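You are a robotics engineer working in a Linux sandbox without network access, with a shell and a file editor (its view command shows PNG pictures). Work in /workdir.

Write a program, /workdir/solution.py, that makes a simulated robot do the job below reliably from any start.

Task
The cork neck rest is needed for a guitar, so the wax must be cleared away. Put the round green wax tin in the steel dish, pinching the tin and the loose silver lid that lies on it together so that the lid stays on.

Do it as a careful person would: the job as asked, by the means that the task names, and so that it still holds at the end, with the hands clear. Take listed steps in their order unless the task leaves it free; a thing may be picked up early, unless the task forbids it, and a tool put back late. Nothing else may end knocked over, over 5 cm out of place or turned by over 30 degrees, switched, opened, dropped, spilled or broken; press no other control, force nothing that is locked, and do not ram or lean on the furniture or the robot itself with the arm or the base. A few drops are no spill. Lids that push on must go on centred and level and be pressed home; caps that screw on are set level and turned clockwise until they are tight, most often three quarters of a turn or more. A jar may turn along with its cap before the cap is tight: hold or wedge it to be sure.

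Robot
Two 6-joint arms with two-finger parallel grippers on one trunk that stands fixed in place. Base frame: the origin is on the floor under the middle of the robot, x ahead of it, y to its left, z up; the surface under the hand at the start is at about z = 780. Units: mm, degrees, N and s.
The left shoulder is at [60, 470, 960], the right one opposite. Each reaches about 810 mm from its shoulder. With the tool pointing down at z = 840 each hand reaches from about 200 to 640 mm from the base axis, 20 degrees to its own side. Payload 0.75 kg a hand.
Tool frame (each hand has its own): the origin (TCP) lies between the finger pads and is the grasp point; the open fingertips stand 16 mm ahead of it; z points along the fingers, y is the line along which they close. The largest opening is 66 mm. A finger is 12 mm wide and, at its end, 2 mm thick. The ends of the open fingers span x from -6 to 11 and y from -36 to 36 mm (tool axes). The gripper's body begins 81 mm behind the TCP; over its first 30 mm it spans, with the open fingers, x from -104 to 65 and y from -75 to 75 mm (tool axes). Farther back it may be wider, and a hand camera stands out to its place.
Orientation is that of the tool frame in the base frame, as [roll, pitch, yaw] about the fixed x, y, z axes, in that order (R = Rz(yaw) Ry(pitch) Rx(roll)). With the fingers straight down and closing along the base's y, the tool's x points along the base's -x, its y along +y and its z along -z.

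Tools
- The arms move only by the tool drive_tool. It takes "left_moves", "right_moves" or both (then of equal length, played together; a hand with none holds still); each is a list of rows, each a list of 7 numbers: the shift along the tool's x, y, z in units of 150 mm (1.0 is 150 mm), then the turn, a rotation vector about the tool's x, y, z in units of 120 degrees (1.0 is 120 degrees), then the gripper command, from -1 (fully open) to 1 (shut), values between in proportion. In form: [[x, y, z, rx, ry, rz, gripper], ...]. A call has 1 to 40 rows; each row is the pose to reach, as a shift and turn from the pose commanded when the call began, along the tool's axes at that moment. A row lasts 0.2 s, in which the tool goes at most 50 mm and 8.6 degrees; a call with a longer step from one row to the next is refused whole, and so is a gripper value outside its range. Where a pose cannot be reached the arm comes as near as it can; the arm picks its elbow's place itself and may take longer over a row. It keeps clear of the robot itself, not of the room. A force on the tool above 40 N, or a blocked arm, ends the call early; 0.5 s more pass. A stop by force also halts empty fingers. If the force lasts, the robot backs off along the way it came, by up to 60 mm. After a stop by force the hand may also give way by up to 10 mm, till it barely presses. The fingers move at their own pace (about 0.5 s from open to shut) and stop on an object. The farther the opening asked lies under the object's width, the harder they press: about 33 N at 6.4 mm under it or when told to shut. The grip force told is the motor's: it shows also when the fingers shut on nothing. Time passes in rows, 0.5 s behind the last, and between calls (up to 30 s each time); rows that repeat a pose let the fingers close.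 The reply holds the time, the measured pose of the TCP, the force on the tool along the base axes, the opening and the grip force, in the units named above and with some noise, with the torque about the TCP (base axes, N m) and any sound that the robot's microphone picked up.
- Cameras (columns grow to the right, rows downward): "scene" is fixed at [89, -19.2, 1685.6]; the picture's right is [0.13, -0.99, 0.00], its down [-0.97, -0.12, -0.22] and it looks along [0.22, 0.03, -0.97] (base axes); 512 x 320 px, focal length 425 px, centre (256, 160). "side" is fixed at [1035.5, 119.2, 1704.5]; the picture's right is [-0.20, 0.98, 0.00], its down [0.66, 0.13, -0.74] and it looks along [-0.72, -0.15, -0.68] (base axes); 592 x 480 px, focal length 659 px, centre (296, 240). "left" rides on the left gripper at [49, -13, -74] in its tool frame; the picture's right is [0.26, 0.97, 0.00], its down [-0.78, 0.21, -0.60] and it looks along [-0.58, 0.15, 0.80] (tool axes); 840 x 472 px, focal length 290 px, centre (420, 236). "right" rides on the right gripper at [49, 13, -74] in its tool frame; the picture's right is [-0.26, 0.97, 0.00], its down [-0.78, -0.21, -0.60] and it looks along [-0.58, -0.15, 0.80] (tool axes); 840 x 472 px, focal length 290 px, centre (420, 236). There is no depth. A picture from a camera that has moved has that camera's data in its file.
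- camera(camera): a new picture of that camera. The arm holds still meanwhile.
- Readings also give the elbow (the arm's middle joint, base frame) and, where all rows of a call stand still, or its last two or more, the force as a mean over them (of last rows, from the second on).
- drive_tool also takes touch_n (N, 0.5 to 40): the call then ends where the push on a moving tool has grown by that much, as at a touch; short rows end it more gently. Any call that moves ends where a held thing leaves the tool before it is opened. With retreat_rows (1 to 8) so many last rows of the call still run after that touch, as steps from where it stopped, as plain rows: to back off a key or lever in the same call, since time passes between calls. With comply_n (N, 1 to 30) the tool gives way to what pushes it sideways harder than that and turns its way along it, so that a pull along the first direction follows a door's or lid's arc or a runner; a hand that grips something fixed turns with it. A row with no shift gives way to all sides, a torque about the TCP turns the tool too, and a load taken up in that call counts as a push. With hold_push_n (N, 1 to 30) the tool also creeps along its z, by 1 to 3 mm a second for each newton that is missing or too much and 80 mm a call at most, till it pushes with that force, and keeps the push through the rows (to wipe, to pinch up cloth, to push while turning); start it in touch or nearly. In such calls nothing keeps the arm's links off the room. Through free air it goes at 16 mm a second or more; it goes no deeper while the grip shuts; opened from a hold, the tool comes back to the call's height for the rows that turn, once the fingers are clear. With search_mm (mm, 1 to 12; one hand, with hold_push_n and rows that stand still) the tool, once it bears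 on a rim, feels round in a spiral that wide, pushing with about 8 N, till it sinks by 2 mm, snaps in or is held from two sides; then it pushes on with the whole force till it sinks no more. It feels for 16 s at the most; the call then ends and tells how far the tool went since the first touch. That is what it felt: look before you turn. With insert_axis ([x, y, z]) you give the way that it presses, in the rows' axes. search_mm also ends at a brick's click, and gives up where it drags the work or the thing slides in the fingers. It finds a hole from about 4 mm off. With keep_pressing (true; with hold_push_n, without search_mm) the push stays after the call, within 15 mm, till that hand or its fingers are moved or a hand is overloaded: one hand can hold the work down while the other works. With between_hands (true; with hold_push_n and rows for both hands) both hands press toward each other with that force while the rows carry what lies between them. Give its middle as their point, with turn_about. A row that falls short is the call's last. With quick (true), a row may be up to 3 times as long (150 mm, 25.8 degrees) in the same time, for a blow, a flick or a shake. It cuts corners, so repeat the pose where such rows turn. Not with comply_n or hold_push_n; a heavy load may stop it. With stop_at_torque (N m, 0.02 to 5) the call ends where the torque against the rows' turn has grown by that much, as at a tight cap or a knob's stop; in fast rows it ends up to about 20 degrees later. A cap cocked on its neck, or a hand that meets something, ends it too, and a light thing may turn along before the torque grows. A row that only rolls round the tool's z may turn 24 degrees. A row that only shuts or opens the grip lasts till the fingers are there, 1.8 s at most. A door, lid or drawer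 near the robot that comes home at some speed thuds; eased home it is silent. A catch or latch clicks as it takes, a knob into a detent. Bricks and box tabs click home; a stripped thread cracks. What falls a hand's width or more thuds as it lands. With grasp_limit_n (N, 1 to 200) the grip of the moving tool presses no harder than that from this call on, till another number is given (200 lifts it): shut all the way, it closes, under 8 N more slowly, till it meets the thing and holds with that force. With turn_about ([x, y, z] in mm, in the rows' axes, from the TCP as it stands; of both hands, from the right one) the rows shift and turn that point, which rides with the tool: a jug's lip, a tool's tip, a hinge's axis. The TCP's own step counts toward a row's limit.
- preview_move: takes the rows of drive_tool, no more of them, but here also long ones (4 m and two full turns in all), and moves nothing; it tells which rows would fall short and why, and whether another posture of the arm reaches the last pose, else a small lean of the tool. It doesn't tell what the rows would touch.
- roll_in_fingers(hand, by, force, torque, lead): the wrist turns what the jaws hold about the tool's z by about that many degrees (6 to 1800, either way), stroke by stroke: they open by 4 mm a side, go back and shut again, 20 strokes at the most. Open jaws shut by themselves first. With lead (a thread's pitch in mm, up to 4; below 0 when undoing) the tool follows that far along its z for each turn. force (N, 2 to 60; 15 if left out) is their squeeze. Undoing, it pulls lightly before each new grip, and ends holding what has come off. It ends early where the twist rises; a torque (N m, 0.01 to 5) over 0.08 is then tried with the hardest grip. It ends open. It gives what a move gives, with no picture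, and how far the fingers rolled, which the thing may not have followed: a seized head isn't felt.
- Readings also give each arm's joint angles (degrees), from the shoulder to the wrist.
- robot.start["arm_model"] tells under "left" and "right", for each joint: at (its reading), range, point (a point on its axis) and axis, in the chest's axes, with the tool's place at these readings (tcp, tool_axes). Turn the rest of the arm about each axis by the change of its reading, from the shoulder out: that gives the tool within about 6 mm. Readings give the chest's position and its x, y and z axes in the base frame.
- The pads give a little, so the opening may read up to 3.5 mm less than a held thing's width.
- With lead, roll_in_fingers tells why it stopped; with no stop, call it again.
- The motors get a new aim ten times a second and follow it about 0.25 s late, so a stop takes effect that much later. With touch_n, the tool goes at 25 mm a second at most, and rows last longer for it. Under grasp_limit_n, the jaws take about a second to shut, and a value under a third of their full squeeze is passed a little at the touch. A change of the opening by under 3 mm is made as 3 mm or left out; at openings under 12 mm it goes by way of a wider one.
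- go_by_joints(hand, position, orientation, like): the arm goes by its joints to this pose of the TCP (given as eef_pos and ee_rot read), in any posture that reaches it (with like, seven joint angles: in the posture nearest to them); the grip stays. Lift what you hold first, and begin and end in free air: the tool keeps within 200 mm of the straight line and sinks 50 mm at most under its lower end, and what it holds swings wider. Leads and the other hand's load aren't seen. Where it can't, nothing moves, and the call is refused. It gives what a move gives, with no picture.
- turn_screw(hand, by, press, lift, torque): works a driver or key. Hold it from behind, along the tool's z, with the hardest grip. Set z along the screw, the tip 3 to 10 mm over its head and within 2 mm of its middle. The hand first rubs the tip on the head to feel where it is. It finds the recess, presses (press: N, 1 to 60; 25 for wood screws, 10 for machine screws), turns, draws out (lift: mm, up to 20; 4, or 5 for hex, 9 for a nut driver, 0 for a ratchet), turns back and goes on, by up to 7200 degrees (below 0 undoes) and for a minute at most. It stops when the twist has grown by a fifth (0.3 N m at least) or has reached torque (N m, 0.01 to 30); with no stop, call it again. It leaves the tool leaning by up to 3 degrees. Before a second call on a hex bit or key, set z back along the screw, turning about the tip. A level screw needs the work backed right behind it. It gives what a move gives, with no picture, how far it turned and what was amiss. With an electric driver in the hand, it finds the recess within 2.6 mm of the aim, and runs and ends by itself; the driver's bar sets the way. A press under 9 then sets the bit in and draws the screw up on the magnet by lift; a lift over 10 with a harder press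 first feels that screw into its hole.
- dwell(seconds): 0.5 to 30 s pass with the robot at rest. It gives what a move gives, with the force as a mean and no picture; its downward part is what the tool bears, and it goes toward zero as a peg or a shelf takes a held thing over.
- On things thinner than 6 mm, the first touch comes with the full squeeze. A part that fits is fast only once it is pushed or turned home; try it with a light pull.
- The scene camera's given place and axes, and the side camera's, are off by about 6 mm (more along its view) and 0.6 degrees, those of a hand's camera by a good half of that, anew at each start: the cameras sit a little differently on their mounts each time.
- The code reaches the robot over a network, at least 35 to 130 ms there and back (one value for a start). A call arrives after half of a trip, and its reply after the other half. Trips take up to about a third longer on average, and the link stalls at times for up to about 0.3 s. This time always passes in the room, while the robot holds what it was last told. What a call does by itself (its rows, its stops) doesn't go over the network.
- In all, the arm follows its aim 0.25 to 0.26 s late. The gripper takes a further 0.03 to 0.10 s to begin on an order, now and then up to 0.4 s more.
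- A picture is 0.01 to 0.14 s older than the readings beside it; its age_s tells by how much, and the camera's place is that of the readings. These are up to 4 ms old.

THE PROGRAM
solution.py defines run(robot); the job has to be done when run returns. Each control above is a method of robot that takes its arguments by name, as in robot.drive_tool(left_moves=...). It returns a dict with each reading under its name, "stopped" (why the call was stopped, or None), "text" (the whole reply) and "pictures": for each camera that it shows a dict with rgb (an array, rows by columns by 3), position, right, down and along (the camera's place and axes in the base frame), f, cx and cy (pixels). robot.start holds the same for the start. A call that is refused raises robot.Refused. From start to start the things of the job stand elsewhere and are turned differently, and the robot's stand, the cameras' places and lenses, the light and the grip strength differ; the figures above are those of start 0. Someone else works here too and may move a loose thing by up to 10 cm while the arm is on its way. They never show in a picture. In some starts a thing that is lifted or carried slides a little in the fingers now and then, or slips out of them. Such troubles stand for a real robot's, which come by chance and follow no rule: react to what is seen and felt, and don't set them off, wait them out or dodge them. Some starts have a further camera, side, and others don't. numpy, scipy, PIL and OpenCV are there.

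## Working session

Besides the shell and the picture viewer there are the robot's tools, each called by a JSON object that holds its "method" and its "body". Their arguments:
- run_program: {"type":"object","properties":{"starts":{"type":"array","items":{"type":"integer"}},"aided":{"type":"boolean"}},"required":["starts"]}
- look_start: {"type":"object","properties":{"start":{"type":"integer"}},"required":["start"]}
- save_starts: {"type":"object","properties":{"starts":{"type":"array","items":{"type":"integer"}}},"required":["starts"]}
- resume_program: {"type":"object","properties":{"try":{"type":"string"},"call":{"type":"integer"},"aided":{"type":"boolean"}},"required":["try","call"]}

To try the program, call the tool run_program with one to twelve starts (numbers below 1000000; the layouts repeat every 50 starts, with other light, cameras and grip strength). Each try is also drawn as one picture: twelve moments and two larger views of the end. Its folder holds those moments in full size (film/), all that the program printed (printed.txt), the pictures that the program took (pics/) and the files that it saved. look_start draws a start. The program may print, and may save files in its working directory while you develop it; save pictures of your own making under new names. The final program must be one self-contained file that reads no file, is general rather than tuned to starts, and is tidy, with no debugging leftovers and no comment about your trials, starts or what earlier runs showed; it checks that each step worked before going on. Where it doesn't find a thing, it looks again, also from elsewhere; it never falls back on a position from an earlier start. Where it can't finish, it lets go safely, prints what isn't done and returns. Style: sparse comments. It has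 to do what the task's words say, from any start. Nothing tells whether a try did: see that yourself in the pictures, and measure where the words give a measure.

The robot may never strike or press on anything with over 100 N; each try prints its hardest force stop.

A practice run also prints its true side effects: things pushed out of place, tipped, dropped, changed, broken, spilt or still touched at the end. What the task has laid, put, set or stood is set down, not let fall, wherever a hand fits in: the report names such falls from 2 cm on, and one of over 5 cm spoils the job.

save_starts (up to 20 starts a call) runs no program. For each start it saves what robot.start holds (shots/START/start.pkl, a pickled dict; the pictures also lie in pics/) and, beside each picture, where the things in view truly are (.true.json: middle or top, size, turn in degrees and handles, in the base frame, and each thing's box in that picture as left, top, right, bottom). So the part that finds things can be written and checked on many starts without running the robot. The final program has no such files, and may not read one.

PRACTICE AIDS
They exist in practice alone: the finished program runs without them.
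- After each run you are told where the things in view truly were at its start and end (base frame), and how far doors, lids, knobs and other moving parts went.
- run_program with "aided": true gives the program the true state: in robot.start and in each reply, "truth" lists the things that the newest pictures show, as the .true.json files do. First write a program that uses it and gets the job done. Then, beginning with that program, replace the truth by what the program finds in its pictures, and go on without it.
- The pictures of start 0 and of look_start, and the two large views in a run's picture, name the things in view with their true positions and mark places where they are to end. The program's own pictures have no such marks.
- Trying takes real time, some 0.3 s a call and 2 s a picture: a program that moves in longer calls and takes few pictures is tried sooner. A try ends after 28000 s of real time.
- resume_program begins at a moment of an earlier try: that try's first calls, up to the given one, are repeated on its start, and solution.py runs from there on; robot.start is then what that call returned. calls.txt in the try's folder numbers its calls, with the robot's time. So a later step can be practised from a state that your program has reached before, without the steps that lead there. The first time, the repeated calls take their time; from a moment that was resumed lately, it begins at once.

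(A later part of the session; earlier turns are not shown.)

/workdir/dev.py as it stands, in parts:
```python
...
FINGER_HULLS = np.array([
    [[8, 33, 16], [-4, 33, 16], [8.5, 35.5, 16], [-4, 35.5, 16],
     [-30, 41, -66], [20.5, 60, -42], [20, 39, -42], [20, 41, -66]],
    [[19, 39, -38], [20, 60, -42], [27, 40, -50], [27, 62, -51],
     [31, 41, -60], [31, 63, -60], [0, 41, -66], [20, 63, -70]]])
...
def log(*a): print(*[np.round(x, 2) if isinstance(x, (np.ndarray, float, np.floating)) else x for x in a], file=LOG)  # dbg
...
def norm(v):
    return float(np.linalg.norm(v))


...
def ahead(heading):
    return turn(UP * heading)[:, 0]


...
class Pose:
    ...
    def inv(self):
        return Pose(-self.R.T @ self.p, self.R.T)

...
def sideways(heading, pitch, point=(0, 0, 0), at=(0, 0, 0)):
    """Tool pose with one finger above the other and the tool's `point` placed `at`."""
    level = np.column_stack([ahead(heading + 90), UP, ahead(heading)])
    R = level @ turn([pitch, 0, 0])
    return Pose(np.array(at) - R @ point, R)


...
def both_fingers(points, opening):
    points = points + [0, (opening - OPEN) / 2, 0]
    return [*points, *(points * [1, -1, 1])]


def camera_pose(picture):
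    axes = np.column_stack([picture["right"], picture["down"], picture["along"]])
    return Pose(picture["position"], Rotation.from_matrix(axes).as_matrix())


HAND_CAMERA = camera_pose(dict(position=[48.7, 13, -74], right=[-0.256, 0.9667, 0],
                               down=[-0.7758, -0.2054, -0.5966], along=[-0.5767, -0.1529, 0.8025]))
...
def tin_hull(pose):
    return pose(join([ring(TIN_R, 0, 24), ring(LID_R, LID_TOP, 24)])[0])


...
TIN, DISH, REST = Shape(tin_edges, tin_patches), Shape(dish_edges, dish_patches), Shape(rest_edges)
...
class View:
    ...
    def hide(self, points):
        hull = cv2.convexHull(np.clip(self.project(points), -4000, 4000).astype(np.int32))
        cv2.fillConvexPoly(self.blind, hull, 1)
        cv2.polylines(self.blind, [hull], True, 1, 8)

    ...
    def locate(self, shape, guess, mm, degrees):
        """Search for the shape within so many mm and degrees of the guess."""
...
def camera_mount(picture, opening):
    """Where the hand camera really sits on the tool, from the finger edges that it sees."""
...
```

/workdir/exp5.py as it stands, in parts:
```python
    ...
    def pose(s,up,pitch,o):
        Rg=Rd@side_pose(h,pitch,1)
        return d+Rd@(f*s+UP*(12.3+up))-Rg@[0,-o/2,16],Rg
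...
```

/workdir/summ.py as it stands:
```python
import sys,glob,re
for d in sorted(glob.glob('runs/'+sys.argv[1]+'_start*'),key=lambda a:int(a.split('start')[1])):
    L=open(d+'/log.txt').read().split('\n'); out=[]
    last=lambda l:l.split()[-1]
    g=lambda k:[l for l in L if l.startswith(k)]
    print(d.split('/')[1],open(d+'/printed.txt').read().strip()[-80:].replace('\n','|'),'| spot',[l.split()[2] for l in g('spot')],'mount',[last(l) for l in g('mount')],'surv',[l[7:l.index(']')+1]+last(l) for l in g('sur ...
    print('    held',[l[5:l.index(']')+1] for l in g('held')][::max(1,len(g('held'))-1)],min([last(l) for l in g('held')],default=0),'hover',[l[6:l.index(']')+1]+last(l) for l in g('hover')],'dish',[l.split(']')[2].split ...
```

{"method": "run_program", "body": {"starts": [15,16,17,18,19,20,21,22,23,24,25,26]}}

```text
start 15: the program ran to its end; ended at 72 s after 40 calls; force stops 0; side effects: none; picture: runs/012_start15/film.png
truly, at the start (base frame, mm): open wax tin middle [500.0, 100.0, 874.0], turned -90.0 degrees; steel parts dish middle [425.0, -55.0, 801.0], turned -177.0 degrees; wax tin lid middle [500.0, 100.0, 884.0], turned -90.0 degrees; cork neck rest middle [500.0, 100.0, 822.0], turned -90.0 degrees
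truly, at the end (base frame, mm): open wax tin middle [441.0, -48.0, 805.0], turned -89.0 degrees; steel parts dish middle [425.0, -55.0, 801.0], turned -176.0 degrees; wax tin lid middle [441.0, -48.0, 815.0], turned -89.0 degrees; cork neck rest middle [500.0, 100.0, 822.0], turned -90.0 degrees
done

start 16: the program ran to its end; ended at 76 s after 38 calls; force stops 0; side effects: none; picture: runs/012_start16/film.png
truly, at the start (base frame, mm): open wax tin middle [400.0, 100.0, 874.0], turned -90.0 degrees; steel parts dish middle [305.0, -86.0, 801.0], turned -78.0 degrees; wax tin lid middle [400.0, 100.0, 884.0], turned -90.0 degrees; cork neck rest middle [400.0, 100.0, 822.0], turned -90.0 degrees
truly, at the end (base frame, mm): open wax tin middle [298.0, -71.0, 805.0], turned 10.0 degrees; steel parts dish middle [305.0, -86.0, 801.0], turned -78.0 degrees; wax tin lid middle [298.0, -71.0, 815.0], turned 10.0 degrees; cork neck rest middle [400.0, 100.0, 822.0], turned -90.0 degrees; polishing cloth middle [590.0, 580.0, 787.0], its own corners [[502.0, 633.0, 783.0], [521.0, 498.0, 786.0], [679.0, 517.0, 787.0], [658.0, 665.0, 784.0]], 95% lying open; loose string post middle [689.0, -174.0, 783.0], turned -151.0 degrees; loose string post middle [701.0, -158.0, 783.0], turned -175.0 degrees; loose string post middle [706.0, -174.0, 783.0], turned -128.0 degrees
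truly, parts that move: red guitar A-string tuning key turns from 0 (shut) to 360 (open) degrees: 0 at the start, 0 to 0 on the way, 0 at the end; red guitar low E-string tuning key turns from 0 (shut) to 360 (open) degrees: 0 at the start, 0 to 0 on the way, 0 at the end; red guitar D-string tuning key turns from 0 (shut) to 360 (open) degrees: 0 at the start, 0 to 0 on the way, 0 at the end; A tuner turns from -1 (shut) to 1 (open) degrees: -0 at the start, -0 to -0 on the way, -0 at the end; low E tuner turns from -1 (shut) to 1 (open) degrees: -0 at the start, -0 to -0 on the way, -0 at the end
done

start 17: the program ran to its end; ended at 74 s after 39 calls; force stops 0; side effects: none; picture: runs/012_start17/film.png
truly, at the start (base frame, mm): open wax tin middle [400.0, 50.0, 874.0], turned -90.0 degrees; steel parts dish middle [470.0, -146.0, 801.0], turned -19.0 degrees; wax tin lid middle [400.0, 50.0, 884.0], turned -90.0 degrees; cork neck rest middle [400.0, 50.0, 822.0], turned -90.0 degrees
truly, at the end (base frame, mm): open wax tin middle [487.0, -142.0, 805.0], turned -84.0 degrees; steel parts dish middle [470.0, -146.0, 801.0], turned -19.0 degrees; wax tin lid middle [486.0, -142.0, 815.0], turned -84.0 degrees; cork neck rest middle [400.0, 50.0, 822.0], turned -90.0 degrees; loose string post middle [689.0, -224.0, 783.0], turned -151.0 degrees; loose string post middle [701.0, -208.0, 783.0], turned -175.0 degrees; loose string post middle [708.0, -182.0, 783.0], turned -176.0 degrees; polishing cloth middle [590.0, 530.0, 787.0], its own corners [[502.0, 583.0, 783.0], [521.0, 448.0, 786.0], [679.0, 467.0, 787.0], [658.0, 615.0, 784.0]], 95% lying open; loose string post middle [706.0, -224.0, 783.0], turned -128.0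 degrees; loose string post middle [716.0, -163.0, 783.0], turned 167.0 degrees; loose string post middle [717.0, -174.0, 783.0], turned 172.0 degrees; loose string post middle [719.0, -201.0, 783.0], turned 174.0 degrees; loose string post middle [719.0, -220.0, 783.0], turned -123.0 degrees; loose string post middle [727.0, -195.0, 783.0], turned 177.0 degrees; loose string post middle [729.0, -187.0, 783.0], turned -179.0 degrees; loose string post middle [726.0, -243.0, 783.0], turned -178.0 degrees
done

start 18: the program ran to its end; ended at 74 s after 39 calls; force stops 0; side effects: none; picture: runs/012_start18/film.png
truly, at the start (base frame, mm): open wax tin middle [450.0, 100.0, 874.0], turned -90.0 degrees; steel parts dish middle [464.0, -93.0, 801.0], turned 19.0 degrees; wax tin lid middle [450.0, 100.0, 884.0], turned -90.0 degrees; cork neck rest middle [450.0, 100.0, 822.0], turned -90.0 degrees
truly, at the end (base frame, mm): open wax tin middle [481.0, -88.0, 805.0], turned -93.0 degrees; steel parts dish middle [464.0, -93.0, 801.0], turned 19.0 degrees; wax tin lid middle [481.0, -88.0, 815.0], turned -93.0 degrees; cork neck rest middle [450.0, 100.0, 822.0], turned -90.0 degrees; loose string post middle [739.0, -174.0, 783.0], turned -151.0 degrees; polishing cloth middle [640.0, 580.0, 787.0], its own corners [[552.0, 633.0, 783.0], [571.0, 498.0, 786.0], [729.0, 517.0, 787.0], [708.0, 665.0, 784.0]], 95% lying open; loose string post middle [751.0, -158.0, 783.0], turned -175.0 degrees; loose string post middle [758.0, -132.0, 783.0], turned -176.0 degrees; loose string post middle [756.0, -174.0, 783.0], turned -128.0 degrees; loose string post middle [766.0, -113.0, 783.0], turned 167.0 degrees; loose string post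 middle [767.0, -124.0, 783.0], turned 172.0 degrees; loose string post middle [769.0, -151.0, 783.0], turned 174.0 degrees; loose string post middle [769.0, -170.0, 783.0], turned -123.0 degrees; loose string post middle [777.0, -145.0, 783.0], turned 177.0 degrees; loose string post middle [779.0, -137.0, 783.0], turned -179.0 degrees; loose string post middle [776.0, -193.0, 783.0], turned -178.0 degrees
truly, parts that move: red guitar D-string tuning key turns from 0 (shut) to 360 (open) degrees: 0 at the start, 0 to 0 on the way, 0 at the end; red guitar A-string tuning key turns from 0 (shut) to 360 (open) degrees: 0 at the start, 0 to 0 on the way, 0 at the end; red guitar low E-string tuning key turns from 0 (shut) to 360 (open) degrees: 0 at the start, 0 to 0 on the way, 0 at the end
done

start 19: the program ran to its end; ended at 74 s after 36 calls; force stops 0; side effects: none; picture: runs/012_start19/film.png
truly, at the start (base frame, mm): open wax tin middle [450.0, 100.0, 874.0], turned -90.0 degrees; steel parts dish middle [544.0, -69.0, 801.0], turned 49.0 degrees; wax tin lid middle [450.0, 100.0, 884.0], turned -90.0 degrees; cork neck rest middle [450.0, 100.0, 822.0], turned -90.0 degrees
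truly, at the end (base frame, mm): open wax tin middle [561.0, -68.0, 805.0], turned -91.0 degrees; steel parts dish middle [544.0, -69.0, 801.0], turned 49.0 degrees; wax tin lid middle [561.0, -68.0, 815.0], turned -92.0 degrees; cork neck rest middle [450.0, 100.0, 822.0], turned -90.0 degrees; loose string post middle [739.0, -174.0, 783.0], turned -151.0 degrees; loose string post middle [751.0, -159.0, 783.0], turned -175.0 degrees; loose string post middle [758.0, -132.0, 783.0], turned -176.0 degrees; loose string post middle [766.0, -113.0, 783.0], turned 167.0 degrees; loose string post middle [767.0, -124.0, 783.0], turned 172.0 degrees; loose string post middle [755.0, -175.0, 783.0], turned -128.0 degrees; loose string post middle [769.0, -151.0, 783.0], turned 174.0 degrees; loose string post middle [769.0, -170.0, 783.0], turned -123.0 degrees; loose string post middle [777.0, -145.0, 783.0], turned 177.0 degrees; loose string post middle [779.0, -137.0, 783.0], turned -179.0 degrees; worm peg middle [797.0, -42.0, 783.0], turned 38.0 degrees; loose string post middle [776.0, -193.0, 783.0], turned -178.0 degrees
done

start 20: the program ran to its end; ended at 72 s after 37 calls; force stops 0; side effects: none; picture: runs/012_start20/film.png
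truly, at the start (base frame, mm): open wax tin middle [500.0, 50.0, 874.0], turned -90.0 degrees; steel parts dish middle [473.0, -147.0, 801.0], turned 75.0 degrees; wax tin lid middle [500.0, 50.0, 884.0], turned -90.0 degrees; cork neck rest middle [500.0, 50.0, 822.0], turned -90.0 degrees; polishing cloth middle [690.0, 530.0, 787.0], its own corners [[602.0, 583.0, 783.0], [621.0, 448.0, 786.0], [779.0, 467.0, 787.0], [758.0, 615.0, 784.0]], 95% lying open
truly, at the end (base frame, mm): open wax tin middle [490.0, -142.0, 805.0], turned -91.0 degrees; steel parts dish middle [473.0, -147.0, 801.0], turned 75.0 degrees; wax tin lid middle [490.0, -142.0, 815.0], turned -91.0 degrees; cork neck rest middle [500.0, 50.0, 822.0], turned -90.0 degrees; polishing cloth middle [690.0, 530.0, 787.0], its own corners [[602.0, 583.0, 783.0], [621.0, 448.0, 786.0], [779.0, 467.0, 787.0], [758.0, 615.0, 784.0]], 95% lying open; loose string post middle [789.0, -224.0, 783.0], turned -151.0 degrees; loose string post middle [801.0, -208.0, 783.0], turned -175.0 degrees; loose string post middle [808.0, -182.0, 783.0], turned -176.0 degrees; loose string post middle [806.0, -224.0, 783.0], turned -128.0 degrees
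truly, parts that move: red guitar D-string tuning key turns from 0 (shut) to 360 (open) degrees: 0 at the start, 0 to 0 on the way, 0 at the end; red guitar A-string tuning key turns from 0 (shut) to 360 (open) degrees: 0 at the start, 0 to 0 on the way, 0 at the end; red guitar low E-string tuning key turns from 0 (shut) to 360 (open) degrees: 0 at the start, 0 to 0 on the way, 0 at the end
done

start 21: the program ran to its end; ended at 73 s after 39 calls; force stops 0; side effects: none; picture: runs/012_start21/film.png
truly, at the start (base frame, mm): open wax tin middle [500.0, 100.0, 874.0], turned -90.0 degrees; steel parts dish middle [424.0, -82.0, 801.0], turned -25.0 degrees; wax tin lid middle [500.0, 100.0, 884.0], turned -90.0 degrees; cork neck rest middle [500.0, 100.0, 822.0], turned -90.0 degrees
truly, at the end (base frame, mm): open wax tin middle [441.0, -79.0, 805.0], turned -88.0 degrees; steel parts dish middle [424.0, -82.0, 801.0], turned -25.0 degrees; wax tin lid middle [441.0, -79.0, 815.0], turned -88.0 degrees; cork neck rest middle [500.0, 100.0, 822.0], turned -90.0 degrees; polishing cloth middle [690.0, 580.0, 787.0], its own corners [[602.0, 633.0, 783.0], [621.0, 498.0, 786.0], [779.0, 517.0, 787.0], [758.0, 665.0, 784.0]], 95% lying open
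done

start 22: the program ran to its end; ended at 77 s after 41 calls; force stops 0; side effects: none; picture: runs/012_start22/film.png
truly, at the start (base frame, mm): open wax tin middle [450.0, 100.0, 874.0], turned -90.0 degrees; steel parts dish middle [520.0, -97.0, 801.0], turned 41.0 degrees; wax tin lid middle [450.0, 100.0, 884.0], turned -90.0 degrees; cork neck rest middle [450.0, 100.0, 822.0], turned -90.0 degrees
truly, at the end (base frame, mm): open wax tin middle [537.0, -94.0, 805.0], turned -94.0 degrees; steel parts dish middle [520.0, -97.0, 801.0], turned 41.0 degrees; wax tin lid middle [536.0, -94.0, 815.0], turned -94.0 degrees; cork neck rest middle [450.0, 100.0, 822.0], turned -90.0 degrees; loose string post middle [739.0, -174.0, 783.0], turned -151.0 degrees; loose string post middle [751.0, -159.0, 783.0], turned -175.0 degrees; loose string post middle [758.0, -132.0, 783.0], turned -176.0 degrees; loose string post middle [755.0, -175.0, 783.0], turned -128.0 degrees; loose string post middle [766.0, -113.0, 783.0], turned 167.0 degrees; loose string post middle [767.0, -124.0, 783.0], turned 172.0 degrees; loose string post middle [769.0, -151.0, 783.0], turned 174.0 degrees; loose string post middle [769.0, -170.0, 783.0], turned -123.0 degrees; loose string post middle [777.0, -145.0, 783.0], turned 177.0 degrees; loose string post middle [779.0, -137.0, 783.0], turned -179.0 degrees; loose string post middle [776.0, -193.0, 783.0], turned -178.0 degrees; worm peg middle [797.0, -42.0, 783.0], turned 38.0 degrees
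done

start 23: the program ran to its end; ended at 78 s after 38 calls; force stops 0; side effects: none; picture: runs/012_start23/film.png
truly, at the start (base frame, mm): open wax tin middle [450.0, 100.0, 874.0], turned -90.0 degrees; steel parts dish middle [356.0, -117.0, 801.0], turned -83.0 degrees; wax tin lid middle [450.0, 100.0, 884.0], turned -90.0 degrees; cork neck rest middle [450.0, 100.0, 822.0], turned -90.0 degrees
truly, at the end (base frame, mm): open wax tin middle [372.0, -112.0, 805.0], turned -88.0 degrees; steel parts dish middle [356.0, -117.0, 801.0], turned -83.0 degrees; wax tin lid middle [372.0, -112.0, 815.0], turned -88.0 degrees; cork neck rest middle [450.0, 100.0, 822.0], turned -90.0 degrees; polishing cloth middle [640.0, 580.0, 787.0], its own corners [[552.0, 633.0, 783.0], [571.0, 498.0, 786.0], [729.0, 517.0, 787.0], [708.0, 665.0, 784.0]], 95% lying open
done

start 24: the program ran to its end; ended at 76 s after 38 calls; force stops 0; side effects: none; picture: runs/012_start24/film.png
truly, at the start (base frame, mm): open wax tin middle [450.0, 100.0, 874.0], turned -90.0 degrees; steel parts dish middle [353.0, -94.0, 801.0], turned 17.0 degrees; wax tin lid middle [450.0, 100.0, 884.0], turned -90.0 degrees; cork neck rest middle [450.0, 100.0, 822.0], turned -90.0 degrees
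truly, at the end (base frame, mm): open wax tin middle [349.0, -77.0, 805.0], turned 7.0 degrees; steel parts dish middle [353.0, -94.0, 801.0], turned 17.0 degrees; wax tin lid middle [349.0, -78.0, 815.0], turned 7.0 degrees; cork neck rest middle [450.0, 100.0, 822.0], turned -90.0 degrees; polishing cloth middle [640.0, 580.0, 787.0], its own corners [[552.0, 633.0, 783.0], [571.0, 498.0, 786.0], [729.0, 517.0, 787.0], [708.0, 665.0, 784.0]], 95% lying open; loose string post middle [751.0, -158.0, 783.0], turned -175.0 degrees; loose string post middle [756.0, -174.0, 783.0], turned -128.0 degrees; loose string post middle [758.0, -132.0, 783.0], turned -176.0 degrees
truly, parts that move: red guitar low E-string tuning key turns from 0 (shut) to 360 (open) degrees: 0 at the start, 0 to 0 on the way, 0 at the end; red guitar A-string tuning key turns from 0 (shut) to 360 (open) degrees: 0 at the start, 0 to 0 on the way, 0 at the end; red guitar D-string tuning key turns from 0 (shut) to 360 (open) degrees: 0 at the start, 0 to 0 on the way, 0 at the end
done

start 25: the program ran to its end; ended at 73 s after 37 calls; force stops 0; side effects: none; picture: runs/012_start25/film.png
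truly, at the start (base frame, mm): open wax tin middle [500.0, 100.0, 874.0], turned -90.0 degrees; steel parts dish middle [537.0, -74.0, 801.0], turned 85.0 degrees; wax tin lid middle [500.0, 100.0, 884.0], turned -90.0 degrees; cork neck rest middle [500.0, 100.0, 822.0], turned -90.0 degrees
truly, at the end (base frame, mm): open wax tin middle [554.0, -72.0, 805.0], turned -92.0 degrees; steel parts dish middle [537.0, -74.0, 801.0], turned 85.0 degrees; wax tin lid middle [553.0, -72.0, 815.0], turned -92.0 degrees; cork neck rest middle [500.0, 100.0, 822.0], turned -90.0 degrees; loose string post middle [789.0, -174.0, 783.0], turned -151.0 degrees; loose string post middle [801.0, -159.0, 783.0], turned -175.0 degrees; loose string post middle [808.0, -132.0, 783.0], turned -176.0 degrees; loose string post middle [805.0, -175.0, 783.0], turned -128.0 degrees; loose string post middle [816.0, -113.0, 783.0], turned 167.0 degrees; loose string post middle [817.0, -124.0, 783.0], turned 172.0 degrees; loose string post middle [819.0, -151.0, 783.0], turned 174.0 degrees; loose string post middle [819.0, -170.0, 783.0], turned -123.0 degrees; loose string post middle [827.0, -145.0, 783.0], turned 177.0 degrees; loose string post middle [829.0, -137.0, 783.0], turned -179.0 degrees; worm peg middle [847.0, -42.0, 783.0], turned 38.0 degrees; loose string post middle [799.0, -281.0, 783.0], turned -164.0 degrees
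truly, parts that move: red guitar D-string tuning key turns from 0 (shut) to 360 (open) degrees: 0 at the start, 0 to 0 on the way, 0 at the end; red guitar A-string tuning key turns from 0 (shut) to 360 (open) degrees: 0 at the start, 0 to 0 on the way, 0 at the end; red guitar low E-string tuning key turns from 0 (shut) to 360 (open) degrees: 0 at the start, 0 to 0 on the way, 0 at the end
done

start 26: the program ran to its end; ended at 72 s after 36 calls; force stops 0; side effects: none; picture: runs/012_start26/film.png
truly, at the start (base frame, mm): open wax tin middle [450.0, 50.0, 874.0], turned -90.0 degrees; steel parts dish middle [406.0, -154.0, 801.0], turned 106.0 degrees; wax tin lid middle [450.0, 50.0, 884.0], turned -90.0 degrees; cork neck rest middle [450.0, 50.0, 822.0], turned -90.0 degrees
truly, at the end (base frame, mm): open wax tin middle [423.0, -150.0, 805.0], turned -85.0 degrees; steel parts dish middle [406.0, -154.0, 801.0], turned 106.0 degrees; wax tin lid middle [423.0, -150.0, 815.0], turned -85.0 degrees; cork neck rest middle [450.0, 50.0, 822.0], turned -90.0 degrees; polishing cloth middle [640.0, 530.0, 787.0], its own corners [[552.0, 583.0, 783.0], [571.0, 448.0, 786.0], [729.0, 467.0, 787.0], [708.0, 615.0, 784.0]], 95% lying open; loose string post middle [739.0, -224.0, 783.0], turned -151.0 degrees
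truly, parts that move: red guitar A-string tuning key turns from 0 (shut) to 360 (open) degrees: 0 at the start, 0 to 0 on the way, 0 at the end; red guitar low E-string tuning key turns from 0 (shut) to 360 (open) degrees: 0 at the start, 0 to 0 on the way, 0 at the end
done
```

```bash
cd /workdir && python3 summ.py 012 | sed "s/'//g" | grep held | cut -c1-200 && cat > t20.py <<'EOF'
import sys,glob,json,os,cv2,numpy as np
os.chdir('/tmp'); sys.path.insert(0,'/workdir')
from dev import *
from multiprocessing import Pool
def load(f):
    P=json.load(open(f[:-3]+'json')); P['rgb']=cv2.imread(f)[:,:,::-1].copy(); return P
def truth(i):
    T={}
    for f in glob.glob(f'/workdir/shots/{i%50}/pics/*.true.json'):
        for t in json.load(open(f))['things']: T[t['name']]=np.array(t['centre'])
    return T['open wax tin']-[0,0,10.5],T['steel parts dish']-[0,0,21]
def view(pic,mount,o):
    s=camera_pose(pic)@HAND_CAMERA.inv(); v=View(pic,s@mount)
    for h in both_fingers(FINGER_HULLS,o): v.hide(s(h))
    return v,s
def worse(pic,rng):
    a=cv2.GaussianBlur(pic['rgb'].astype(np.float32),(0,0),1.2)*0.65*np.array([1.08,1,0.9])+rng.normal(0,4,pic['rgb'].shape)
    return dict(pic,rgb=np.clip(a,0,255).astype(np.uint8))
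def one(d):
    i=int(d.split('start')[1]); tin,dish=truth(i); rng=np.random.default_rng(i)
    fs=[f for f in sorted(glob.glob(d+'/pics/*right.png')) if '000_' not in f]
    n=sum(l.startswith('track') for l in open(d+'/log.txt'))
    out=[]
    pic=load(fs[0]); m=camera_mount(pic,66); mw=camera_mount(worse(pic,rng),66)
    out+=[m.quality,mw.quality,norm(m.pose.p-mw.pose.p)]
    for f,shape,g,o in ((fs[0],TIN,tin,66),(fs[n+2],DISH,dish,19.6)):
        pic=load(f); v,s=view(pic,m.pose,o); w,_=view(worse(pic,rng),m.pose,o)
        if o<30:
            for x in (v,w): x.hide(tin_hull(s@Pose([1,-2.4,42.7],sideways(0,12).R.T)))
        t=v.locate(shape,Pose(g),42,6); tw=w.locate(shape,Pose(g),42,6)
        bad=[]
        for a in (0,90,180,270):
            f_=v.locate(shape,Pose(t.pose.p+ahead(a+rng.uniform(0,90))*rng.uniform(55,100)),42,6)
            if norm(f_.pose.p-t.pose.p)>4: bad.append(f_.quality)
        out+=[t.quality,tw.quality,norm(t.pose.p-tw.pose.p),max(bad,default=0)]
    return i,np.array(out)
if __name__=='__main__':
    ds=glob.glob('/workdir/runs/011_*')+glob.glob('/workdir/runs/012_*')
    with Pool(4) as p:
        for i,o in sorted(p.map(one,ds),key=lambda a:a[0]): print(i,'mount',o[:3],'tin',o[3:7],'dish',o[7:])
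EOF
nproc; time OMP_NUM_THREADS=1 python3 t20.py
```

```text
    held [[ 2.04 -0.76 44.34], [ 2.45 -1.55 43.46]] 0.67 hover [17.97 [-2.05 21.55  5.4 ]0.81] dish [0.82, 0.8, 0.78, 0.79, 0.72, 0.71, 0.59] [result [16.75  7.73 19.12] 2.52 0.73] []
    held [[ 1.83 -1.63 43.53], [ 1.88 -1.96 43.91]] 0.69 hover [117.56 [-8.5  -4.54 -6.26]0.76] dish [0.77, 0.66, 0.65, 0.69, 0.72, 0.72, 0.77] [result [-8.   15.99 11.05] 1.01 0.64] []
    held [[ 0.97 -1.4  43.38], [ 2.63 -4.05 39.06]] 0.71 hover [8.3 [ -2.21 -21.04 -20.08]0.68] dish [0.59, 0.74, 0.72, 0.74, 0.73, 0.68, 0.83] [result [17.25  1.82 12.69] 0.61 0.7] []
    held [[ 2.17 -1.23 43.38], [ 2.35 -3.84 39.05]] 0.74 hover [12.64 [ 0.76  2.03 -2.27]0.81] dish [0.82, 0.82, 0.71, 0.68, 0.66, 0.65, 0.81] [result [16.9   5.16 12.65] 0.5 0.7] []
    held [[ 2.39 -1.16 43.18], [ 2.16 -3.03 40.89]] 0.64 hover [10.41 [ 7.9  -4.3   0.58]0.79] dish [0.76, 0.65, 0.73, 0.7, 0.66, 0.64, 0.82] [result [17.03  1.23 13.35] 0.08 0.65] []
    held [[ 0.81 -2.53 41.46], [ 0.76 -3.08 41.55]] 0.64 hover [7.13 [-4.71 11.72 -3.87]0.8] dish [0.78, 0.75, 0.74, 0.73, 0.67, 0.6, 0.82] [result [16.99  3.03 13.07] 0.29 0.68] []
    held [[ 2.11 -1.07 43.56], [ 1.98 -1.68 43.71]] 0.68 hover [16.69 [-0.43 -5.41  0.63]0.79] dish [0.78, 0.69, 0.7, 0.71, 0.67, 0.69, 0.81] [result [17.13  2.83 12.91] 0.43 0.69] []
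    held [[ 3.7  -0.97 44.2 ], [ 6.13 -4.26 37.76]] 0.74 hover [9.96 [  4.53 -27.75  -3.24]0.83] dish [0.79, 0.69, 0.7, 0.72, 0.75, 0.7, 0.83] [result [16.73  3.3  12.75] 0.28 0.7] []
    held [[ 0.49 -2.13 43.15], [ 0.5  -2.72 43.22]] 0.69 hover [27.98 [  5.13 -41.39  -5.18]0.78, 16.02 [-3.62 -0.47 -6.08]0.78] dish [0.57, 0.81, 0.76, 0.72, 0.66, 0.61, 0.77] [result [16.15  4.93 12
    held [[ 1.19 -0.47 44.89], [ 1.19 -0.97 45.41]] 0.73 hover [111.32 [26.32 16.14  1.54]0.77] dish [0.77, 0.68, 0.73, 0.68, 0.66, 0.62, 0.69] [result [-5.09 18.26  9.95] 3.29 0.66] []
    held [[ 3.48 -2.44 43.17], [ 3.5  -2.92 43.07]] 0.67 hover [9.5 [  1.72  12.56 -12.64]0.78] dish [0.72, 0.79, 0.7, 0.69, 0.68, 0.64, 0.78] [result [16.82  2.2  12.97] 0.5 0.62] []
    held [[ 1.21 -0.82 44.25], [ 1.37 -1.39 44.2 ]] 0.73 hover [11.19 [-11.04  15.14   0.35]0.78] dish [0.79, 0.79, 0.75, 0.77, 0.75, 0.7, 0.82] [result [17.55  2.06 12.44] 0.6 0.68] []
2
1 mount [0.53 0.43 0.56] tin [0.7  0.59 1.24 0.55] dish [0.69 0.63 0.38 0.35]
3 mount [0.67 0.53 0.28] tin [0.75 0.65 1.   0.38] dish [0.75 0.65 0.13 0.48]
4 mount [0.71 0.6  0.36] tin [0.79 0.68 0.05 0.33] dish [0.74 0.64 0.18 0.35]
5 mount [0.69 0.59 0.29] tin [0.76 0.62 0.42 0.32] dish [0.83 0.76 0.38 0.44]
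6 mount [0.69 0.63 0.3 ] tin [0.75 0.63 0.19 0.26] dish [0.86 0.78 0.28 0.22]
7 mount [0.64 0.51 0.18] tin [0.77 0.65 0.74 0.45] dish [0.78 0.7  0.26 0.55]
8 mount [0.65 0.54 0.44] tin [0.75 0.65 0.61 0.37] dish [0.81 0.73 0.28 0.35]
10 mount [0.67 0.57 0.58] tin [0.78 0.65 0.42 0.36] dish [0.8  0.73 0.41 0.39]
11 mount [0.64 0.56 0.48] tin [0.72 0.61 0.92 0.33] dish [0.68 0.56 0.2  0.31]
12 mount [0.65 0.54 0.44] tin [0.76 0.66 0.24 0.51] dish [0.73 0.64 0.14 0.46]
13 mount [0.69 0.58 0.37] tin [0.78 0.63 0.11 0.37] dish [0.81 0.74 0.3  0.24]
14 mount [0.7  0.58 0.42] tin [0.76 0.62 0.45 0.37] dish [0.71 0.61 0.39 0.31]
15 mount [0.69 0.59 0.42] tin [0.79 0.68 0.06 0.33] dish [0.81 0.73 0.08 0.45]
16 mount [0.69 0.62 0.35] tin [0.77 0.64 0.1  0.36] dish [0.76 0.65 0.34 0.5 ]
17 mount [0.74 0.62 0.39] tin [0.78 0.66 0.74 0.35] dish [0.68 0.58 0.42 0.3 ]
18 mount [0.69 0.58 0.43] tin [0.77 0.65 0.47 0.38] dish [0.81 0.72 0.27 0.51]
19 mount [0.66 0.54 0.19] tin [0.76 0.67 0.99 0.33] dish [0.79 0.71 0.25 0.21]
20 mount [0.65 0.53 0.3 ] tin [0.76 0.67 0.65 0.47] dish [0.8  0.71 0.23 0.4 ]
21 mount [0.67 0.57 0.41] tin [0.75 0.62 1.67 0.28] dish [0.79 0.69 0.15 0.54]
22 mount [0.68 0.55 0.45] tin [0.78 0.66 1.14 0.38] dish [0.83 0.75 0.68 0.32]
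23 mount [0.64 0.52 0.22] tin [0.73 0.62 0.63 0.34] dish [0.78 0.71 1.25 0.64]
24 mount [0.71 0.61 0.44] tin [0.78 0.65 0.11 0.38] dish [0.77 0.64 0.63 0.59]
25 mount [0.65 0.56 0.34] tin [0.71 0.61 1.   0.37] dish [0.78 0.69 0.21 0.54]
26 mount [0.61 0.51 0.59] tin [0.77 0.65 1.14 0.48] dish [0.7  0.69 0.03 0.38]
real	2m50.987s
user	5m12.584s
sys	0m15.673s
```

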